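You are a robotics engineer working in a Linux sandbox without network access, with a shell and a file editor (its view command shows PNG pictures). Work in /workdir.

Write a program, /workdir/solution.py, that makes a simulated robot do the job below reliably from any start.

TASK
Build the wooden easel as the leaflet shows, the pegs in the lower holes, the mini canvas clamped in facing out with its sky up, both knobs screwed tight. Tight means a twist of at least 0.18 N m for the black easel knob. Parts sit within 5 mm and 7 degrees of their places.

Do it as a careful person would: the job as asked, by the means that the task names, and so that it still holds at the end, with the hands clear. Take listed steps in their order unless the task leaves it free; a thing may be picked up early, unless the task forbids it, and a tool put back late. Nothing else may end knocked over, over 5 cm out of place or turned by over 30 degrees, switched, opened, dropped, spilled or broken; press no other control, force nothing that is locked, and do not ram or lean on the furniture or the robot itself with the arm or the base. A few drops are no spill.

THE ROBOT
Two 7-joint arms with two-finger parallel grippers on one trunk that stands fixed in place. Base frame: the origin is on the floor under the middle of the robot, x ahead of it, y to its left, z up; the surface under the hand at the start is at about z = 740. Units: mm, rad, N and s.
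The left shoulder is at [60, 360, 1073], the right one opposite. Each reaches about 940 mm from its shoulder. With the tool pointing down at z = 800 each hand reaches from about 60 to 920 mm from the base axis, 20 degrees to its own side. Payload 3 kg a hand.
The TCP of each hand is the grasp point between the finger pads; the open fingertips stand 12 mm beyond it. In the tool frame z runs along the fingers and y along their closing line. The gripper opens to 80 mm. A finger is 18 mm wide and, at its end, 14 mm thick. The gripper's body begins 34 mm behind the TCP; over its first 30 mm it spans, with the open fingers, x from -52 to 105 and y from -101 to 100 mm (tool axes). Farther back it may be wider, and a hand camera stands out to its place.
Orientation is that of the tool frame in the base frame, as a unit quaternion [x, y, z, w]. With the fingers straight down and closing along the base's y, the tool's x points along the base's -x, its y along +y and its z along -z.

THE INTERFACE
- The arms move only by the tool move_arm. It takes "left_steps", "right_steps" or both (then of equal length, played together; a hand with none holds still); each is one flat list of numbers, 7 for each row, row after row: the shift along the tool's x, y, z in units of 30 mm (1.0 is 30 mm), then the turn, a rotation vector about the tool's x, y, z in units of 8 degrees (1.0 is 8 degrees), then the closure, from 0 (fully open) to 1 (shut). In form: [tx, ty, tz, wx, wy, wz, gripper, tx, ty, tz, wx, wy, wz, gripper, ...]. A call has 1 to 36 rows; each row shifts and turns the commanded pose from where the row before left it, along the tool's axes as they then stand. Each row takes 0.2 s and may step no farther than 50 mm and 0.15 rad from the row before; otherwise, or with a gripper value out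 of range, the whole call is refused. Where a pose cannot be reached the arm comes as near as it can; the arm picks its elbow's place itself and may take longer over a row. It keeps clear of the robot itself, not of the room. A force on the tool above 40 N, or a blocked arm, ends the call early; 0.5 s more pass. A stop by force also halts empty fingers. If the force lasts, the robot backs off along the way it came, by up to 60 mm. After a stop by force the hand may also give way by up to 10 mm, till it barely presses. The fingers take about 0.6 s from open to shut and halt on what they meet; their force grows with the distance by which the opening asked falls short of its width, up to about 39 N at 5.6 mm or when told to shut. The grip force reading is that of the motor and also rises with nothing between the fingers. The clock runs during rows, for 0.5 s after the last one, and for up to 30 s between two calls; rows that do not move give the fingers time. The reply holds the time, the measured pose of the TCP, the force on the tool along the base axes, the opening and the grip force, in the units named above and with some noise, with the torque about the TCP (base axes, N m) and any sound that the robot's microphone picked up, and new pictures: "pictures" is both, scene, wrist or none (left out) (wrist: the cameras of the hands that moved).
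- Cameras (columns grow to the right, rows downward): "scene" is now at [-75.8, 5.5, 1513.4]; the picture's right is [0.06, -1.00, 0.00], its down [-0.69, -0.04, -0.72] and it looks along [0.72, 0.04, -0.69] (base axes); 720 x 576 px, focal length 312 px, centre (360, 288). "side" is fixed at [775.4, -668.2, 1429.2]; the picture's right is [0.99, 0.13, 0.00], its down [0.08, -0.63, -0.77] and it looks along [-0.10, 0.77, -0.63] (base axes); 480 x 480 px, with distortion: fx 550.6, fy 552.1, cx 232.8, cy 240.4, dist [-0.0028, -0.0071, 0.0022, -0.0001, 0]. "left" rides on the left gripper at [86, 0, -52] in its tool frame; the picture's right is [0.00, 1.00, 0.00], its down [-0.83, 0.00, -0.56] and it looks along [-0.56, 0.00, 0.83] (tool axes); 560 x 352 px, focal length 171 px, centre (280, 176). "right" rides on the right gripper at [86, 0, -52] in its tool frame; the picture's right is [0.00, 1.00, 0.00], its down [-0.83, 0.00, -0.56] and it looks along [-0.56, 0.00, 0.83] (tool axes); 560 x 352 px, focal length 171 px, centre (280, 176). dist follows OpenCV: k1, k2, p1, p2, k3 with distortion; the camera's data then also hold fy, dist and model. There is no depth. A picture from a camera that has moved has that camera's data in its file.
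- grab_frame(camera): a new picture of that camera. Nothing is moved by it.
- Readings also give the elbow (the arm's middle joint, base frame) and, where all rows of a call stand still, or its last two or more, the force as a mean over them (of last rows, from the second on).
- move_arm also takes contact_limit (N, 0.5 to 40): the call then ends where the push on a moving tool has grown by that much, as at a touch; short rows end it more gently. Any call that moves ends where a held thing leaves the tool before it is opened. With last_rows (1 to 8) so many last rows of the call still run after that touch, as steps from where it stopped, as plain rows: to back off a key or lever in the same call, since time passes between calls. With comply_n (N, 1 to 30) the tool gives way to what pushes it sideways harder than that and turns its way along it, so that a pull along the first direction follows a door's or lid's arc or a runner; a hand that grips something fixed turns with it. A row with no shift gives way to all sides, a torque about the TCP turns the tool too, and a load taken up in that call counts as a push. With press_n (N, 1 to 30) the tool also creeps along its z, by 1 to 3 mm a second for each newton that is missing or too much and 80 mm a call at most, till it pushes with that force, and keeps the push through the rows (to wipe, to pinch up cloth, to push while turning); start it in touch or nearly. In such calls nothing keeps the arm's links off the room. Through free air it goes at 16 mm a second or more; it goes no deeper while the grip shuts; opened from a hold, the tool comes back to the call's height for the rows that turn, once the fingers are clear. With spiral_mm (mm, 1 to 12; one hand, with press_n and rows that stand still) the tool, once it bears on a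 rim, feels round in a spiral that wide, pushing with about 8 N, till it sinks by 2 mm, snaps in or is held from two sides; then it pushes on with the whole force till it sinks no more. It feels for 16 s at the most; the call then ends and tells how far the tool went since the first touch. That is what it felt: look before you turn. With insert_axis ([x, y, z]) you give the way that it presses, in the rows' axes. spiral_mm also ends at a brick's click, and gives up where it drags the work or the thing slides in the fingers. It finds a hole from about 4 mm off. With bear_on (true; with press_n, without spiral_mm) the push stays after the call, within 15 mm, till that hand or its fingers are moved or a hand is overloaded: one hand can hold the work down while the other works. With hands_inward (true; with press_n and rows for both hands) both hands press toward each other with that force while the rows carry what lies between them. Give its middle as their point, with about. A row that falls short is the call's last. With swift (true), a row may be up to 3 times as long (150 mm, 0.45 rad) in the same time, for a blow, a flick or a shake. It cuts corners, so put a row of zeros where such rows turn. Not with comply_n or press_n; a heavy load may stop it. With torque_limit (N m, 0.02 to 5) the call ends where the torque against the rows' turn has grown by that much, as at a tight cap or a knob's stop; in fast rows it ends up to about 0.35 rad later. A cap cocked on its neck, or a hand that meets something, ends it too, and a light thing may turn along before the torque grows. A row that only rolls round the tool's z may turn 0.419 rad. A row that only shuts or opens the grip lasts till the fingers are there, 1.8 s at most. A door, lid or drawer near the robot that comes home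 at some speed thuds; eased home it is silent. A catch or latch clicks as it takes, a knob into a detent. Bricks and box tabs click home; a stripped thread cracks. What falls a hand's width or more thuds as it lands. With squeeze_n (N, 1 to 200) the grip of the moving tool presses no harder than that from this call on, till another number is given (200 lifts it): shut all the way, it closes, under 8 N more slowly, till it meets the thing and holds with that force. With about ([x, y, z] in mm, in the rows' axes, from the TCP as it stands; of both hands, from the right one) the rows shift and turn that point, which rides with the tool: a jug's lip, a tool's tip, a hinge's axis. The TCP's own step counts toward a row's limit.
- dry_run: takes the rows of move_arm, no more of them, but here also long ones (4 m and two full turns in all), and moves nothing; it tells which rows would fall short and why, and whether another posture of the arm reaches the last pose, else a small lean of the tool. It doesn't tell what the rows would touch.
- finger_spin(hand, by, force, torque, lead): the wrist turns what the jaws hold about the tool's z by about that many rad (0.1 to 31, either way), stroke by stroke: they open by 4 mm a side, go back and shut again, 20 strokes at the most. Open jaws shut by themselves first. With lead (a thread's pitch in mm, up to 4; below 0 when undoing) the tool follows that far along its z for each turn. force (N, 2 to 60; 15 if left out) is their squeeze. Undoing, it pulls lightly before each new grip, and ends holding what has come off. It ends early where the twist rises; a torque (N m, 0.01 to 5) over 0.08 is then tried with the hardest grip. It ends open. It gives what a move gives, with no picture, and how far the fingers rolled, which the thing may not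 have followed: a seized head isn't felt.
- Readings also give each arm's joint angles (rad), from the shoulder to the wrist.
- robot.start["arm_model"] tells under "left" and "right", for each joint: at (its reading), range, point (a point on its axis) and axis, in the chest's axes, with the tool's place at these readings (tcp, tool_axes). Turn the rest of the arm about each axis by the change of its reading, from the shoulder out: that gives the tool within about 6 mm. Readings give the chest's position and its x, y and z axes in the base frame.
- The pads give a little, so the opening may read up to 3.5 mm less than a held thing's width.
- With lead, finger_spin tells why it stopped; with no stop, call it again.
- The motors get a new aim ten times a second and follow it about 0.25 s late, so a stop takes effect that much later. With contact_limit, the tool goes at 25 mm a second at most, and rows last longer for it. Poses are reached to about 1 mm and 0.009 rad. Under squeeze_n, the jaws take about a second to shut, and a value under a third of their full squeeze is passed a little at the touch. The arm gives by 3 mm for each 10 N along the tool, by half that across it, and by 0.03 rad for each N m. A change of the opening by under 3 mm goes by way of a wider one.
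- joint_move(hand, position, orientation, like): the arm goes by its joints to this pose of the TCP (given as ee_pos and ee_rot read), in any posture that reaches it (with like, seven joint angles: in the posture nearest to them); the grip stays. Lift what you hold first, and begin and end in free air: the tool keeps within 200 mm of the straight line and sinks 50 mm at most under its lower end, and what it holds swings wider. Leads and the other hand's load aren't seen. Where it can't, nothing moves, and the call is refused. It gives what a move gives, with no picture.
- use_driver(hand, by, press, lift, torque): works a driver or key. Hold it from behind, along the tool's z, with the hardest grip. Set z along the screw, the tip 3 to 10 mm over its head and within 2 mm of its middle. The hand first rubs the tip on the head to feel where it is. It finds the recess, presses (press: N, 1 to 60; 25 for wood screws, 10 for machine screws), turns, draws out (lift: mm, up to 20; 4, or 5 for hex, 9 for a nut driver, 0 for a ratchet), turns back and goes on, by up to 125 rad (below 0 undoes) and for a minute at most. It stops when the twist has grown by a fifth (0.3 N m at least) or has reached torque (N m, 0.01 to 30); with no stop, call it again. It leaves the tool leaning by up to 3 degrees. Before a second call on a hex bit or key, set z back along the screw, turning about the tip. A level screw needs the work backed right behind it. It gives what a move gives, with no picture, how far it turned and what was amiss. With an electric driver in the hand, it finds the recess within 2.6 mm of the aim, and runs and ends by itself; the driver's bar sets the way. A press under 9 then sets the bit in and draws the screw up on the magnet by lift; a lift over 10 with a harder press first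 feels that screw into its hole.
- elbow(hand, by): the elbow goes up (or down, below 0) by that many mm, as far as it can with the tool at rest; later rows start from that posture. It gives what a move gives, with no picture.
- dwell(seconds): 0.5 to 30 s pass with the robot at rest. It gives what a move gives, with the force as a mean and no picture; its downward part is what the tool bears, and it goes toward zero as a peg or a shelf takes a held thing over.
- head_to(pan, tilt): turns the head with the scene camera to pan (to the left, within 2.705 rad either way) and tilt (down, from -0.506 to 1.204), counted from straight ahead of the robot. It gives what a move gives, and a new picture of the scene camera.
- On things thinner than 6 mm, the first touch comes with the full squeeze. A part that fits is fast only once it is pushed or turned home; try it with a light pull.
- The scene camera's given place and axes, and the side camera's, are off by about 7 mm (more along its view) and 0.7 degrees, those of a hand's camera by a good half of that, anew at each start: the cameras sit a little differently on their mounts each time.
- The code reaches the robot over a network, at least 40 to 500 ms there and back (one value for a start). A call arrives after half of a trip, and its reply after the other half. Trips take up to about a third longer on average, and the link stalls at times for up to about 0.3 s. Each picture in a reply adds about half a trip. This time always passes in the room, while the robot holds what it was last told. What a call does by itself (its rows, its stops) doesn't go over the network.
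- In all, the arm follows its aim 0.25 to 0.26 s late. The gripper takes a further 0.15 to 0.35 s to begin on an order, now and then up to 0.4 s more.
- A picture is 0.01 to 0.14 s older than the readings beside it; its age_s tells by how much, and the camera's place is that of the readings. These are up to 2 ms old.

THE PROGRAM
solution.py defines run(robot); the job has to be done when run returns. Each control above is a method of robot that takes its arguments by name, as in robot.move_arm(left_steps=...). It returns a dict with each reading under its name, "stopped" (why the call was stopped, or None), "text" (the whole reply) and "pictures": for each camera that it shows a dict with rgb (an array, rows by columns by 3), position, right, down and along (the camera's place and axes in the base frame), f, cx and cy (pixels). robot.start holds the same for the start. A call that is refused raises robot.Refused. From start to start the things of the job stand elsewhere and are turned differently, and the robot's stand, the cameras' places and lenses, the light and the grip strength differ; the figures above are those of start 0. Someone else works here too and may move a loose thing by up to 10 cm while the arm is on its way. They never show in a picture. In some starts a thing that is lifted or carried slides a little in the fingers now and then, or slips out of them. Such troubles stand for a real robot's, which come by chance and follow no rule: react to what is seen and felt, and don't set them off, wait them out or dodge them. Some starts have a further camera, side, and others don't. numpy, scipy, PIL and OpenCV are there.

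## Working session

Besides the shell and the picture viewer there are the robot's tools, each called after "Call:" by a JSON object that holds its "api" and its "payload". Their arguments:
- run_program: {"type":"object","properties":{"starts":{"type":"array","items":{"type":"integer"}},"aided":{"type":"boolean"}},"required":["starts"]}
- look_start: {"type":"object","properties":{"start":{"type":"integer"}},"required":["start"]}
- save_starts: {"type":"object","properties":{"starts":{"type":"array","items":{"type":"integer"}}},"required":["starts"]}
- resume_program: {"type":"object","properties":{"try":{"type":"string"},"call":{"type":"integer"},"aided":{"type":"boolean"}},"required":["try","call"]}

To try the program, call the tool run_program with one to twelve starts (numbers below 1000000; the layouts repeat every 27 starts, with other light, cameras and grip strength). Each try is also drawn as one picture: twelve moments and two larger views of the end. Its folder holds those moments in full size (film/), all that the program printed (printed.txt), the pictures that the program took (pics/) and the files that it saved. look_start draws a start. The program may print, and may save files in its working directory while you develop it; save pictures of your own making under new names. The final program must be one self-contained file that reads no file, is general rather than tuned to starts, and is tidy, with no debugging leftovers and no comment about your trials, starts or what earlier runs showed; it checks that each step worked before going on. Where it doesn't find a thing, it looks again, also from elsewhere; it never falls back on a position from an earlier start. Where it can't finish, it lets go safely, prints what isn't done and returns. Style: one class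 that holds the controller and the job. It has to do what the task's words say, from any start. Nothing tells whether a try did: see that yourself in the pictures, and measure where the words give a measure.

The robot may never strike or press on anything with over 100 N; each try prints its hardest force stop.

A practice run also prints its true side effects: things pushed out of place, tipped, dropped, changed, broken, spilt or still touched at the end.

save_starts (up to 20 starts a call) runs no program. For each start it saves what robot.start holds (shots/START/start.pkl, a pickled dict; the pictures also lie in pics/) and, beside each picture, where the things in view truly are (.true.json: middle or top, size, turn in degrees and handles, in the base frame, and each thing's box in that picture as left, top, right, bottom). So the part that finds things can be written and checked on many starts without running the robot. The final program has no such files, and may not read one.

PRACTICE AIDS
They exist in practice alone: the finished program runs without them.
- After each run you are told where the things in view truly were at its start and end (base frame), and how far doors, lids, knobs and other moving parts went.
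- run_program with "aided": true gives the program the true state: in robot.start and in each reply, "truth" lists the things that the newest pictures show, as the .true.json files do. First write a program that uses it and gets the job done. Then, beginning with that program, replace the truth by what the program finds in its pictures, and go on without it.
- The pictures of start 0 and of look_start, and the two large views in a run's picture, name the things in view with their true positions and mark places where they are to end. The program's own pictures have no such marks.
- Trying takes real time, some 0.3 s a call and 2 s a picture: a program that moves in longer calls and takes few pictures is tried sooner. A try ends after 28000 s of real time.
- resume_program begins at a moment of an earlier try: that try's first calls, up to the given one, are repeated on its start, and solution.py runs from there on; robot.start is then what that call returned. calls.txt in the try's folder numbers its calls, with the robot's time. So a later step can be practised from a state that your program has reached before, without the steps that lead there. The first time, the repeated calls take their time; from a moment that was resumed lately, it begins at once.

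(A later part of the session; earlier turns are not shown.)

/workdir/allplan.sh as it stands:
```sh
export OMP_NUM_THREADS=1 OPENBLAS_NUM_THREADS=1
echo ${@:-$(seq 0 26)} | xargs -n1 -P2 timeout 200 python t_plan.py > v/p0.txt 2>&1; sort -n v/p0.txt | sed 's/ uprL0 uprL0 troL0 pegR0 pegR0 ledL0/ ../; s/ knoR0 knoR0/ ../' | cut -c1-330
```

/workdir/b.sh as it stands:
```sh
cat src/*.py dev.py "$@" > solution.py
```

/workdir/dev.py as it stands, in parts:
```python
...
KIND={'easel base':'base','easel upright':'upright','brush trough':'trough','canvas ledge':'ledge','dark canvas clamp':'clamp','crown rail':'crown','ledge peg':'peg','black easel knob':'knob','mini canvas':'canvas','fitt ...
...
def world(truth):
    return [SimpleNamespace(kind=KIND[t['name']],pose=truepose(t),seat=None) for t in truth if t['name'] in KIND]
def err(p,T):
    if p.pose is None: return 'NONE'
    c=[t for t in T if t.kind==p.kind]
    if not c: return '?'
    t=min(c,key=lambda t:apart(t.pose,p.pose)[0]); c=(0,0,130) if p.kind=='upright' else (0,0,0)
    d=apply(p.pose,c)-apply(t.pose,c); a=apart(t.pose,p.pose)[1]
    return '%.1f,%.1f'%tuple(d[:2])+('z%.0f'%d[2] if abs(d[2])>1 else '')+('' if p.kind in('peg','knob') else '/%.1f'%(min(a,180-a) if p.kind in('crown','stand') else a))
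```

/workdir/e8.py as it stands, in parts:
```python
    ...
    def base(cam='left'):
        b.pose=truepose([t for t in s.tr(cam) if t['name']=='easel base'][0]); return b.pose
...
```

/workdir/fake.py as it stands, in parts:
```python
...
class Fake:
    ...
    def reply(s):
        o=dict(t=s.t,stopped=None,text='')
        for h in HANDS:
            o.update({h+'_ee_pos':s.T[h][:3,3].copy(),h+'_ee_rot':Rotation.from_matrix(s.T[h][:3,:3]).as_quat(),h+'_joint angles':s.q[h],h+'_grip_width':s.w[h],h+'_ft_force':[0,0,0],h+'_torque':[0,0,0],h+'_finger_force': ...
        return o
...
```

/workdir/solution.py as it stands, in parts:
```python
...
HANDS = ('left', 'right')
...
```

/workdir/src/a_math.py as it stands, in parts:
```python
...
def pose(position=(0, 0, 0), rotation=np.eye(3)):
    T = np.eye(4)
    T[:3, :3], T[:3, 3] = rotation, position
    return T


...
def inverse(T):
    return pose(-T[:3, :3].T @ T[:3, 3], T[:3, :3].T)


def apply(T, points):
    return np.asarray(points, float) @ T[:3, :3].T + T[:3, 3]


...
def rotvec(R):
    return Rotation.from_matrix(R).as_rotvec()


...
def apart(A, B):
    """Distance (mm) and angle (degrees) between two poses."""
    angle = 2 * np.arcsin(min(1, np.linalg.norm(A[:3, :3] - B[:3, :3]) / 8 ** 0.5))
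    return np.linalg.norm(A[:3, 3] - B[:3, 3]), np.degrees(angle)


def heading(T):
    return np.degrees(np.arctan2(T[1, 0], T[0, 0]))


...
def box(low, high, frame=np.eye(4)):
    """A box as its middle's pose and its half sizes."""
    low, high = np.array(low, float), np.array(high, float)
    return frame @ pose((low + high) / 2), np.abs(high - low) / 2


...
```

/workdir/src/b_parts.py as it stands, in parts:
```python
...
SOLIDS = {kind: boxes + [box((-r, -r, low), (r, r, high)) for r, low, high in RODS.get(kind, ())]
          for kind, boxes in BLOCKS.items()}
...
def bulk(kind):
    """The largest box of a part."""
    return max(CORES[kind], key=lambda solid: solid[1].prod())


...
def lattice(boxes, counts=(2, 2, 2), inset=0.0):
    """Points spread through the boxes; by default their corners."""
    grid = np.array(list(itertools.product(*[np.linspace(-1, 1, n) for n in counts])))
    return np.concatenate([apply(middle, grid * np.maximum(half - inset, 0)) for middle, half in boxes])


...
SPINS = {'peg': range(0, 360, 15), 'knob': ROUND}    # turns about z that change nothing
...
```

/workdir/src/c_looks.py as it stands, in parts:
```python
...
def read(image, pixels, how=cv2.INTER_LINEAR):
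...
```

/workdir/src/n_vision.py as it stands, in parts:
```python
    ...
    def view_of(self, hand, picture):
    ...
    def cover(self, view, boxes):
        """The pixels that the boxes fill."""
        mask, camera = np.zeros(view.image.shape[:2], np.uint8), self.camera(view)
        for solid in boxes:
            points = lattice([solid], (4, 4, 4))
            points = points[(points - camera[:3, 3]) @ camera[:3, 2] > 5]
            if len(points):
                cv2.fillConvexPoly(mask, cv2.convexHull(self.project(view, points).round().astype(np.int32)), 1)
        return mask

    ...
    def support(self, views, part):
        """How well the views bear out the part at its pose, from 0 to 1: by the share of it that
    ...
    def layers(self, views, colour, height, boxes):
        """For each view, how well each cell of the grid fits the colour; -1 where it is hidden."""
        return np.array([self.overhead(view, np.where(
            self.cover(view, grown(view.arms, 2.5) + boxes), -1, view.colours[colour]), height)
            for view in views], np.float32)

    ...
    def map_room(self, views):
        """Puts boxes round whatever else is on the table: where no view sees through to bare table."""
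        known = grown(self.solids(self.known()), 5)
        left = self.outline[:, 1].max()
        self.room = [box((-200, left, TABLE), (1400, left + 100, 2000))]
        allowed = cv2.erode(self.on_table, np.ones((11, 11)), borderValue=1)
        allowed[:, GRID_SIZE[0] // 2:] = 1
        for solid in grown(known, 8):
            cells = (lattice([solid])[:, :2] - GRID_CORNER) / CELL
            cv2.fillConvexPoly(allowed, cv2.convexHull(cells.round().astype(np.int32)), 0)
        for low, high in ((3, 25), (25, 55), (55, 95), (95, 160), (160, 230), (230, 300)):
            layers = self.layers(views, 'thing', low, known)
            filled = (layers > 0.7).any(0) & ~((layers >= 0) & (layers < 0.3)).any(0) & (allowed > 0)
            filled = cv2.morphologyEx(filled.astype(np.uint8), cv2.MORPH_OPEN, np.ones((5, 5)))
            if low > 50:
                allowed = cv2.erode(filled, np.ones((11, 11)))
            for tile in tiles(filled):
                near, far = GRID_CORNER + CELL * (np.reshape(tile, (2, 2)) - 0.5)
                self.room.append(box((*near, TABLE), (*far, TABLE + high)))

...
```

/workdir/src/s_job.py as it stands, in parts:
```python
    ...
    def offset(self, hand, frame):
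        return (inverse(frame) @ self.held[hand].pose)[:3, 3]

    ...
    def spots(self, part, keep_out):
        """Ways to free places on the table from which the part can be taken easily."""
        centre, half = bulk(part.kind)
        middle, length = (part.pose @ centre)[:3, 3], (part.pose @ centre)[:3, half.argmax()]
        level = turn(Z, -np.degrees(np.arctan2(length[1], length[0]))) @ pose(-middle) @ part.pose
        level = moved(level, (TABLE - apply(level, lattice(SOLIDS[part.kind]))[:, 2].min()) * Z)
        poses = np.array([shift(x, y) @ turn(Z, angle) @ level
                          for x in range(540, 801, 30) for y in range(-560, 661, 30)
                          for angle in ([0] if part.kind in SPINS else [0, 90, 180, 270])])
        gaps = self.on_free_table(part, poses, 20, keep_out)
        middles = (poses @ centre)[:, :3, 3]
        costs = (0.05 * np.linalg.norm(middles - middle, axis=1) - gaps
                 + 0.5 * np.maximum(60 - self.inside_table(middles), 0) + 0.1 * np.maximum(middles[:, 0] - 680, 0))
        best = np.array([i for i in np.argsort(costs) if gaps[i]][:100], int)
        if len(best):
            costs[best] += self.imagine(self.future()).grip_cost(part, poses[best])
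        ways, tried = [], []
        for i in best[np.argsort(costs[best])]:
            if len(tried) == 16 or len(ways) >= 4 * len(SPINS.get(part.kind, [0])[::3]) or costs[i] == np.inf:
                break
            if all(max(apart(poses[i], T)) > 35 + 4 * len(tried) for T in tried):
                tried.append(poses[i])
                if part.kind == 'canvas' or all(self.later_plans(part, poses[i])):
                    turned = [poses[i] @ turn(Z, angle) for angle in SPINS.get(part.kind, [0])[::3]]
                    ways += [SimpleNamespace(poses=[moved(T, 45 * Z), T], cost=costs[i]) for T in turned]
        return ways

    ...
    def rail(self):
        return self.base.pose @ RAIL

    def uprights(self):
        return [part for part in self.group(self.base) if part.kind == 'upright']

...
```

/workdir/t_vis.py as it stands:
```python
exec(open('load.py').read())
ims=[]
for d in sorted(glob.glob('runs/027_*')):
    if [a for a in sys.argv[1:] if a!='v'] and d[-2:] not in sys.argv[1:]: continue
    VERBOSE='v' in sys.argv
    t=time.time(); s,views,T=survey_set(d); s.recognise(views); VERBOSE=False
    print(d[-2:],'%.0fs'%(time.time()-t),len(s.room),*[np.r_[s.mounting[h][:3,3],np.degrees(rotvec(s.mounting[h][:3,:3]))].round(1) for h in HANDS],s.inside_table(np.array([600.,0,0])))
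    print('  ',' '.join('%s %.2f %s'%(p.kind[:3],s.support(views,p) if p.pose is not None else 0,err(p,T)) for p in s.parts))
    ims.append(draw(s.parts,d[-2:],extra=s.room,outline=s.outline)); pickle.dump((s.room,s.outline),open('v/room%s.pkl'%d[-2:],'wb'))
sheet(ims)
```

```bash
cd /workdir && python - <<'EOF'
p='/workdir/src/n_vision.py'; s=open(p).read()
s=s.replace('''layers = self.layers(views, 'thing', low, known)''','''layers = self.layers(views, 'thing', low, known + self.room[:1])''')
s=s.replace("self.room = [box((-200, left, TABLE), (1400, left + 100, 2000))]","self.room = [box((0, left, TABLE), (1400, left + 100, 1700))]     # a wall may stand at the table's end")
s=s.replace('''            points = lattice([solid], (4, 4, 4))
''','''            points = lattice([solid], np.maximum(4, solid[1] // 25).astype(int))
''')
open(p,'w').write(s)
p='/workdir/src/s_job.py'; s=open(p).read()
s=s.replace('''        costs = (0.05 * np.linalg.norm(middles - middle, axis=1) - gaps
''','''        away = np.linalg.norm(middles - self.site[:3, 3], axis=1)
        costs = ((-0.08 if part.kind == 'upright' else 0.03) * away - gaps
''')
s=s.replace("for y in range(-560, 661, 30)","for y in range(-560, 661, 20)")
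s=s.replace("best = np.array([i for i in np.argsort(costs) if gaps[i]][:100], int)","best = np.array([i for i in np.argsort(costs) if gaps[i]][:150], int)")
open(p,'w').write(s)
EOF
export OMP_NUM_THREADS=1 OPENBLAS_NUM_THREADS=1; (python t_vis.py 36 39 41 44 > /dev/null & python t_vis.py 49 50 55 56 61 | grep -v '^  ' ; wait); sh allplan.sh 2 9 17 21 26 3 16 22
```

```text
49 28s 174 [ 4.   1.5  4.4 -0.1 -0.2  0.2] [ 0.3  1.6  2.2  0.2 -0.5  0.1] 90.24076694328188
50 31s 123 [-0.1  1.   0.3  0.5 -0.1  0. ] [-4.4 -1.  -4.8  0.1 -0.  -0. ] 85.43432484322302
55 28s 139 [-0.7 -0.6 -3.6  0.4 -0.3  0.1] [-0.2  1.8 -0.3 -0.  -0.2  0.1] 88.54486912676748
56 27s 143 [-3.5 -1.1  5.2 -0.1  0.3 -0.1] [ 0.5  1.3  3.2  0.3  0.1 -0.2] 89.82737005768338
61 26s 138 [ 3.3  1.4 -2.1  0.2  0.   0.3] [-1.3  3.2 -2.1  0.1 -0.2  0.1] 90.83630503946985
2 ok cpu 48 t 540 short 0 room 0.23 uprL0>660,600,180 pegR15>600,200,135 uprLp0>590,-42,87 uprL0>660,539,180 basL0>610,-40,-89 uprL0 uprL0 troL0 pegR0 pegL0 ledL0 canR0 claL0 croL38 ..
3 ok cpu 32 t 542 short 0 room 0.11 uprL0>660,600,180 uprLp0>630,25,89 uprL0>780,539,0 basL0>609,-10,-90 uprL0 uprL0 troL0 pegL0 pegR0 ledL0 canR0 claL0 croLp20>840,306,91 croL0 ..
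9 FAIL the left hand cannot get clear @fit_part>rest cpu 81 t 406 short 0 room 0.12 uprL0>660,620,180 uprLp0>614,64,91 uprL0>660,560,180 basR0>610,-10,-89 canR0>630,180,180 pegR60>540,-220,135 canR0>852,-265,-84 uprL0 uprL0 troL0 pegR0 pegL0
16 FAIL no hand gets at a peg @gather_pegs>reach_past_canvas cpu 68 t 191 short 0 room 0.11 uprL0>660,599,180 uprLp0>586,31,92 uprL0>660,540,-180 basR0>610,-10,-90 canR0>750,-180,180 canR0>772,-312,-77
17 FAIL no hand gets at the upright @set_base>clear_site>draw_near cpu 36 t 212 short 0 room 0.08 uprL10>690,600,180 pegR0>720,-300,0 uprLp0>615,194,92 uprLp0>589,209,92 uprLp0>589,239,92 uprLp0>589,269,92 uprLp0>589,299,92 uprLp0>589,269,92 basL0>697,71,-89
21 ok cpu 31 t 513 short 1 room 0.00 uprL0>660,600,-180 uprL0>660,539,-180 basR20>610,0,-89 uprL0 uprL0 troL0 pegL0 pegR0 ledL0 canR0 claL0 croLp20>847,358,-89 croL0 ..
22 FAIL no hand gets at the crown @fit_part>draw_near cpu 61 t 459 short 0 room 0.21 uprL0>660,660,-180 uprL0>660,600,180 pegL0>570,-220,0 basL20>610,10,-90 pegL60>600,220,135 uprL0 uprL0 troL0 pegL0 pegL0 ledL0 canR0 claL0
26 ok cpu 50 t 573 short 0 room 0.16 uprL0>660,600,-180 uprL10>660,540,180 pegL0>690,460,0 pegR45>630,-240,135 basL20>610,-10,-89 uprL0 uprLp0>690,591,180 uprL0 troL0 pegL0 pegR0 ledL0 canR0 claL0 croLp35>812,223,-88 croL0 ..
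```

```bash
cd /workdir && df -h . | tail -1; du -sh runs; cat > x_log.py <<'EOF'

import time,traceback
LOG=open('log.txt','w'); EV=[]
def log(*a): print(*a,file=LOG,flush=True)
def f1(v): return ','.join('%.1f'%x for x in v)
def six(T): return f1(T[:3,3])+'|'+f1(np.degrees(rotvec(T[:3,:3])))
class Dev(Easel):
    truth=(); calls=0; pics=0
    def note(s,reply):
        s.calls+=1; r=super().note(reply)
        st=reply.get('stopped'); heard=[l for l in reply.get('text','').split('\n') if 'heard' in l.lower()]
        if (st and 'push' not in st and 'touch' not in st and 'contact' not in st) or heard: log('   ! c%d'%s.calls,st,heard)
        return r
    def look(s,hand):
        o=s.robot.grab_frame(camera=hand); s.calls+=1; s.pics+=1; s.truth=o.get('truth') or (); p=o['pictures'][hand]
        v=s.view_of(hand,p); v.n=s.pics; s.seen={(t['name'],tuple(t['centre'])):t for t in s.truth}|getattr(s,'seen',{})
        d=dict(p); d['rgb']=cv2.imencode('.png',p['rgb'])[1]
        st={k:x for k,x in s.__dict__.items() if k not in('robot','reply','seen','on_table')}
        pickle.dump((hand,d,st),open('view%03d.pkl'%s.pics,'wb')); s.last=v
        return v
    def terr(s,p):
        if p.pose is None: return 'NONE'
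        c=[t for t in s.truth if KIND.get(t['name'])==p.kind]
        if not c: return '?'
        pts=apply(p.pose,[lattice(SOLIDS[p.kind]).min(0),lattice(SOLIDS[p.kind]).max(0)]).mean(0)
        t=min(c,key=lambda t:np.linalg.norm(pts-t['centre'])); return 'e'+f1(pts-t['centre'])+(' y%.1f t%.0f/%s'%((heading(p.pose)-t['yaw']+90)%180-90,np.degrees(np.arccos(p.pose[2,2])),t['tilt']) if p.kind not in SPINS else ' t%s'%t['tilt'])
    def recognise(s,views):
        t=time.process_time(); super().recognise(views); T=world(s.seen.values())
        log('survey c%d t%.0f cpu%.0f views%d room%d'%(s.calls,s.reply['t'],time.process_time()-t,len(views),len(s.room)),*[six(s.mounting[h]) for h in HANDS])
        log('  ',' '.join('%s %.2f %s'%(p.kind[:3],s.support(views,p) if p.pose is not None else 0,err(p,T)) for p in s.parts if p.seat is None))
    def survey(s): s.seen={}; super().survey()
    def best_of(s,*a,**k): s.merit=super().best_of(*a,**k); return s.merit
    def confirm(s,hand,part,spread=0):
        was=part.pose
        try: super().confirm(hand,part,spread)
        finally: log('  confirm v%d %s m%.2f moved %s %s'%(s.pics,part.kind,s.merit,f1(apart(was,part.pose)) if part.pose is not None else '-',s.terr(part)))
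    def take(s,plan):
        g=plan.grip; e=plan.way.poses[-1]@bulk(plan.part.kind)[0]
        log('TAKE c%d t%.0f %s %s %s%d'%(s.calls,s.reply['t'],plan.part.kind,plan.hand,g.mode,g.cost),'' if hasattr(plan.way,'turn') else '>%d,%d,%d'%(*e[:2,3],heading(e)))
        super().take(plan); log('  held w%.1f f%.0f'%(s.width[plan.hand],s.reply[plan.hand+'_finger_force']),six(s.in_tool[plan.hand]@g.pose))
    def inspect(s,hand,*more):
        b=s.base.pose; ps=[p for f in more for p in f.parts]; was=[p.pose for p in ps]; m=s.mounting[hand]
        try: return super().inspect(hand,*more)
        finally:
            if s.base.pose is not None: log('  inspect v%d base m%.2f d%s %s'%(s.pics,s.support([s.last],s.base),f1(apart(b,s.base.pose)),s.terr(s.base)),*['%s m%.2f d%s %s'%(p.kind,s.support([s.last],p),f1((inverse(w)@p.pose)[:3,3]),s.terr(p)) for p,w in zip(ps,was)],'lean',*[f1(apply(u.seat,(0,0,236))[:2]-u.step.seat[:2,3]) for u in s.uprights()],'cam',f1((inverse(m)@s.mounting[hand])[:3,3]))
    def push(s,hand,frame,height,force,step=1.0):
        a=s.offset(hand,frame); r=super().push(hand,frame,height,force,step)
        if height<a[2]: log('    push %s>%.0f: %s F%s'%(f1(a),height,f1(s.offset(hand,frame)),f1(s.reply[hand+'_ft_force'])))
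        return r
    def plug(s,hand,step,angle):
        r=super().plug(hand,step,angle); log('    plug',r,f1(s.offset(hand,s.rail()@step.seat))); return r
    def attempt(s,action,*a):
        try: action(*a)
        except (RuntimeError,s.robot.Refused) as e:
            log('TROUBLE c%d'%s.calls,e,'@','>'.join(f.name for f in traceback.extract_tb(e.__traceback__)[1:])); print('Trouble:',e)
            pickle.dump({k:x for k,x in s.__dict__.items() if k not in('robot','last')},open('trouble%d.pkl'%s.calls,'wb')); return False
        return True
def run(robot):
    s=Dev(robot); s.run(); log('END t%.0f cpu%.0f'%(s.reply['t'],time.process_time()),sum(p.seat is not None for p in s.parts))
EOF
sh b.sh x_log.py
```

```text
/dev/vda        252G  2.2G   79G   3% /
483M	runs
```

Call:
{"api": "run_program", "payload": {"starts": [64], "aided": true}}

```text
start 64: the program ran to its end; ended at 614 s after 287 calls; force stops 0; side effects: none; picture: runs/028_start64/film.png
truly, at the start (base frame, mm): easel base middle [783.0, 8.0, 770.0], turned 102.0 degrees; easel upright middle [556.0, 34.0, 748.0], turned 86.0 degrees; ledge peg middle [680.0, -175.0, 764.0], turned 125.0 degrees; easel upright middle [627.0, -35.0, 748.0], turned 87.0 degrees; ledge peg middle [608.0, -251.0, 764.0], turned -133.0 degrees; brush trough middle [580.0, 310.0, 747.0], turned -97.0 degrees; canvas ledge middle [677.0, 282.0, 751.0], turned -88.0 degrees; dark canvas clamp middle [765.0, 300.0, 751.0], turned -81.0 degrees; crown rail middle [858.0, 284.0, 746.0], turned -83.0 degrees; mini canvas middle [810.0, -310.0, 815.0], turned -65.0 degrees; black easel knob middle [672.0, -313.0, 782.0], turned -99.0 degrees; black easel knob middle [664.0, -361.0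, 782.0], turned -99.0 degrees; fittings block middle [675.0, -294.0, 760.0], turned -99.0 degrees; slotted canvas block middle [810.0, -310.0, 757.0], turned -65.0 degrees
truly, at the end (base frame, mm): easel base middle [611.0, -7.0, 770.0], turned -90.0 degrees; easel upright middle [645.0, 559.0, 748.0], turned 0.0 degrees; ledge peg middle [680.0, -175.0, 764.0], turned 125.0 degrees; easel upright middle [671.0, 623.0, 748.0], turned -179.0 degrees; ledge peg middle [608.0, -251.0, 764.0], turned -133.0 degrees; brush trough middle [580.0, 310.0, 747.0], turned -97.0 degrees; canvas ledge middle [677.0, 282.0, 751.0], turned -88.0 degrees; dark canvas clamp middle [765.0, 300.0, 751.0], turned -81.0 degrees; crown rail middle [858.0, 284.0, 746.0], turned -83.0 degrees; mini canvas middle [810.0, -310.0, 815.0], turned -65.0 degrees; black easel knob middle [672.0, -313.0, 782.0], turned -99.0 degrees; black easel knob middle [664.0, -361.0, 782.0], turned -99.0 degrees; black canvas cradle middle [632.0, -517.0, 748.0], turned -90.0 degrees; black canvas cradle middle [632.0, -587.0, 748.0], turned -90.0 degrees; fittings block middle [675.0, -294.0, 760.0], turned -99.0 degrees
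Trouble: the upright is not where it was
Trouble: the easel is not where it was
Trouble: no hand gets at the upright
Trouble: the easel is not where it was
Trouble: the hand meets something on its way to the upright
Not done: fitting the upright, fitting the upright, fitting the trough, fitting the peg, fitting the peg, fitting the ledge, fitting the canvas, fitting the clamp, fitting the crown, fitting the knob, fitting the knob
```

```bash
cd /workdir; ls; ls runs/028_start64 | head -80; cat runs/028_start64/log.txt | cut -c1-260 | head -120
```

```text
allplan.sh
b.sh
dev.py
e1.py
e10.py
e11.py
e12.py
e13.py
e14.py
e2.py
e3.py
e4.py
e5.py
e6.py
e7.py
e8.py
e9.py
e_common.py
ex1.py
fake.py
fit1.py
geo.py
kin.py
lib0.py
load.py
mont.py
ortho.py
pics
plotlay.py
runs
shots
solution.py
src
src_old4
start0
t_can.py
t_ch.py
t_col.py
t_dbg.py
t_ev.py
t_ev2.py
t_fake.py
t_kin.py
t_lay.py
t_link.py
t_peg.py
t_plan.py
t_stuck.py
t_tab.py
t_vis.py
truth.py
v
x_log.py
calls.txt
film
film.png
log.txt
pics
printed.txt
solution.py
trouble140.pkl
trouble178.pkl
trouble217.pkl
trouble259.pkl
trouble90.pkl
view001.pkl
view002.pkl
view003.pkl
view004.pkl
view005.pkl
view006.pkl
view007.pkl
view008.pkl
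view009.pkl
view010.pkl
view011.pkl
view012.pkl
view013.pkl
view014.pkl
view015.pkl
view016.pkl
view017.pkl
view018.pkl
view019.pkl
view020.pkl
view021.pkl
view022.pkl
view023.pkl
view024.pkl
view025.pkl
view026.pkl
view027.pkl
view028.pkl
view029.pkl
view030.pkl
view031.pkl
view032.pkl
view033.pkl
view034.pkl
view035.pkl
view036.pkl
view037.pkl
view038.pkl
view039.pkl
view040.pkl
view041.pkl
view042.pkl
view043.pkl
view044.pkl
view045.pkl
view046.pkl
view047.pkl
view048.pkl
view049.pkl
view050.pkl
view051.pkl
view052.pkl
view053.pkl
view054.pkl
view055.pkl
view056.pkl
view057.pkl
view058.pkl
view059.pkl
view060.pkl
view061.pkl
view062.pkl
view063.pkl
view064.pkl
view065.pkl
view066.pkl
view067.pkl
view068.pkl
survey c28 t50 cpu29 views12 room163 4.9,-0.7,9.0|0.2,0.4,-0.2 -0.9,-0.7,0.5|-0.0,0.1,0.5
   bas 0.72 0.0,-0.3/0.4 tro 0.92 0.1,-0.2/0.1 led 0.86 0.2,-0.2/0.1 cla 0.92 0.1,-0.4/0.2 can 0.75 -0.0,1.4/0.0 sta 0.86 -0.2,1.2/0.0 kno 0.63 -0.2,1.4 kno 0.59 -0.9,0.7 blo 0.93 -0.7,1.4/0.2 upr 0.78 -0.4,0.5/0.1 upr 0.77 0.3,0.5/0.4 cro 0.93 0.5,-0.7/0.1 pe
TAKE c28 t50 upright left firm0 >660,620,-180
  confirm v13 upright m0.93 moved 0.5,0.1 e-0.3,0.1,0.0 y-0.2 t90/90
  held w15.4 f20 -0.3,0.0,0.3|0.0,0.1,-0.0
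   ! c41 stopped in row 11 (left hand): the force on the tool changed by as much as was asked; the commanded pose now lies on the row's line, as far along as the tool got []
    push -0.4,0.3,8.6>-6: 0.1,0.5,0.9 F-0.8,0.8,0.6
  confirm v14 upright m0.91 moved 0.5,0.0 e-0.5,-1.0,0.0 y0.0 t90/90
TAKE c47 t114 upright left firm0 >660,560,0
  confirm v15 upright m0.96 moved 0.5,0.0 e0.3,0.1,0.0 y-0.4 t90/90
  held w15.5 f22 0.1,0.0,-0.6|0.0,0.1,-0.0
   ! c59 stopped in row 11 (left hand): the force on the tool changed by as much as was asked; the commanded pose now lies on the row's line, as far along as the tool got []
    push -0.3,-0.0,7.6>-6: -0.6,-0.4,0.3 F-0.1,0.3,0.7
  confirm v16 upright m0.92 moved 0.8,0.4 e0.2,0.1,0.0 y-0.4 t90/90
TAKE c65 t159 base right firm0 >610,-10,-90
  confirm v17 base m0.77 moved 1.3,0.0 e-0.3,0.9,-0.1 y-0.4 t0/0
  held w40.2 f21 0.2,0.0,0.4|-0.0,0.4,-0.0
   ! c82 stopped in row 10 (right hand): the force on the tool changed by as much as was asked; the commanded pose now lies on the row's line, as far along as the tool got []
    push -0.2,-0.0,8.1>-6: 1.6,1.5,1.0 F1.1,0.9,-6.2
  confirm v18 base m0.93 moved 2.7,0.0 e-0.5,-0.3,-0.1 y0.0 t0/0
TAKE c88 t205 upright left firm0 
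  confirm v19 upright m0.00 moved - NONE
TROUBLE c90 the upright is not where it was @ fit_part>take>take>confirm>confirm
survey c118 t265 cpu6 views12 room179 4.9,-0.7,9.0|0.2,0.4,-0.2 -0.9,-0.7,0.5|-0.0,0.1,0.5
   bas 0.67 -0.4,-0.2/0.0 tro 0.91 0.1,-0.4/0.1 led 0.86 0.1,-0.4/0.2 cla 0.92 0.1,-0.5/0.1 can 0.71 -0.3,1.2/0.1 sta 0.86 -0.2,1.1/0.1 kno 0.62 -0.3,1.6 kno 0.61 -0.9,0.9 blo 0.90 -0.7,1.3/0.2 upr 0.83 0.5,0.5/49.9 upr 0.88 -0.5,0.4/0.4 cro 0.90 0.5,-0.7/0.1 
TAKE c118 t265 upright left press0 >655,624,-178
  confirm v32 upright m0.85 moved 0.2,0.1 e0.4,0.3,0.0 y-50.0 t90/90
   ! c122 stopped in row 7 (left hand): the force on the tool changed by as much as was asked; the commanded pose now lies on the row's line, as far along as the tool got []
  held w40.2 f1 -1.7,-0.4,-5.3|0.1,-0.4,0.1
  confirm v33 upright m0.84 moved 0.7,0.0 e0.4,-0.1,0.0 y0.1 t90/90
TAKE c129 t292 upright left firm0 
  confirm v34 upright m0.89 moved 1.1,0.1 e-0.5,-0.7,0.0 y0.1 t90/90
  held w15.4 f21 -0.4,0.0,-0.1|-0.0,0.2,-0.0
TROUBLE c140 the easel is not where it was @ fit_part>inspect>inspect
   ! c146 stopped in row 10 (left hand): the force on the tool changed by as much as was asked; the commanded pose now lies on the row's line, as far along as the tool got []
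    push -0.2,-0.1,6.9>-6: 0.4,-0.5,-0.3 F0.1,-0.3,-1.1
  confirm v36 upright m0.93 moved 1.0,0.3 e-0.9,-1.2,0.0 y-0.1 t90/90
survey c178 t384 cpu3 views12 room167 4.8,-0.8,9.0|0.2,0.4,-0.2 -0.9,-0.7,0.5|-0.0,0.1,0.5
   bas 0.76 -0.4,-0.1/0.1 tro 0.90 0.1,0.0/0.1 led 0.88 0.0,-0.1/0.1 cla 0.93 0.0,-0.3/0.1 can 0.73 -0.2,1.4/0.2 sta 0.84 -0.1,1.1/0.0 kno 0.65 -0.0,1.3 kno 0.65 -0.6,0.6 blo 0.95 -0.5,1.4/0.2 upr 0.87 -0.3,-0.2/0.0 upr 0.85 -0.1,0.5/0.4 cro 0.93 0.5,-0.4/0.1 
TROUBLE c178 no hand gets at the upright @ fit_part>draw_near
survey c205 t435 cpu2 views12 room171 4.8,-0.8,9.0|0.2,0.4,-0.2 -0.9,-0.7,0.5|-0.0,0.1,0.5
   bas 0.69 -0.5,0.1/0.1 tro 0.92 -0.1,-0.1/0.1 led 0.79 -0.1,-0.2/0.1 cla 0.88 0.1,-0.3/0.2 can 0.68 -0.2,1.4/0.2 sta 0.84 0.0,1.0/0.1 kno 0.61 0.1,1.5 kno 0.63 -0.7,0.7 blo 0.93 -0.5,1.5/0.2 upr 0.84 -0.2,-0.2/0.1 upr 0.88 -0.7,0.7/0.4 cro 0.90 0.5,-0.5/0.2 
TAKE c205 t435 upright left firm0 
  confirm v61 upright m0.90 moved 1.7,0.0 e0.9,0.1,0.0 y-0.4 t90/90
  held w15.6 f21 0.2,0.0,0.2|-0.0,-0.0,-0.0
TROUBLE c217 the easel is not where it was @ fit_part>inspect>inspect
   ! c222 stopped in row 8 (left hand): the force on the tool changed by as much as was asked; the commanded pose now lies on the row's line, as far along as the tool got []
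    push -0.1,0.3,8.7>-6: -0.3,-1.1,2.8 F0.4,0.7,1.0
  confirm v63 upright m0.82 moved 1.8,0.0 e1.4,-0.5,0.0 y-0.4 t90/90
survey c254 t535 cpu4 views12 room158 5.1,-0.7,8.6|0.2,0.4,-0.1 -0.9,-0.7,0.5|-0.0,0.1,0.5
   bas 0.69 -0.4,-0.2/0.0 tro 0.90 -0.0,0.1/0.1 led 0.85 0.2,-0.1/0.1 cla 0.95 0.2,-0.3/0.1 can 0.72 -0.4,1.4/0.3 sta 0.85 -0.1,1.1/0.0 kno 0.66 -0.1,1.5 kno 0.65 -0.6,0.7 blo 0.92 -0.6,1.4/0.1 upr 0.86 0.1,-0.1/0.1 upr 0.84 0.9,0.3/0.4 cro 0.91 0.6,-0.7/0.1 p
TAKE c254 t535 upright left firm0 
  confirm v76 upright m0.92 moved 1.9,0.0 e2.7,-0.1,0.0 y-0.5 t90/90
   ! c259 stopped in row 8 (left hand): the force on the tool changed by as much as was asked; the commanded pose now lies on the row's line, as far along as the tool got []
TROUBLE c259 the hand meets something on its way to the upright @ fit_part>take>take
survey c288 t614 cpu2 views12 room165 5.1,-0.7,8.6|0.2,0.4,-0.1 -0.9,-0.7,0.5|-0.0,0.1,0.5
   bas 0.76 -0.6,0.1/0.2 tro 0.92 -0.3,0.3/0.1 led 0.84 -0.0,0.1/0.1 cla 0.92 0.2,-0.1/0.1 can 0.75 -0.1,1.2/0.1 sta 0.85 0.0,1.1/0.0 kno 0.66 0.1,1.5 kno 0.66 -0.5,0.7 blo 0.91 -0.5,1.4/0.2 upr 0.86 -0.8,0.1/0.2 upr 0.81 0.4,0.7/0.4 cro 0.90 0.5,-0.3/0.2 peg 
END t614 cpu83 0
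```

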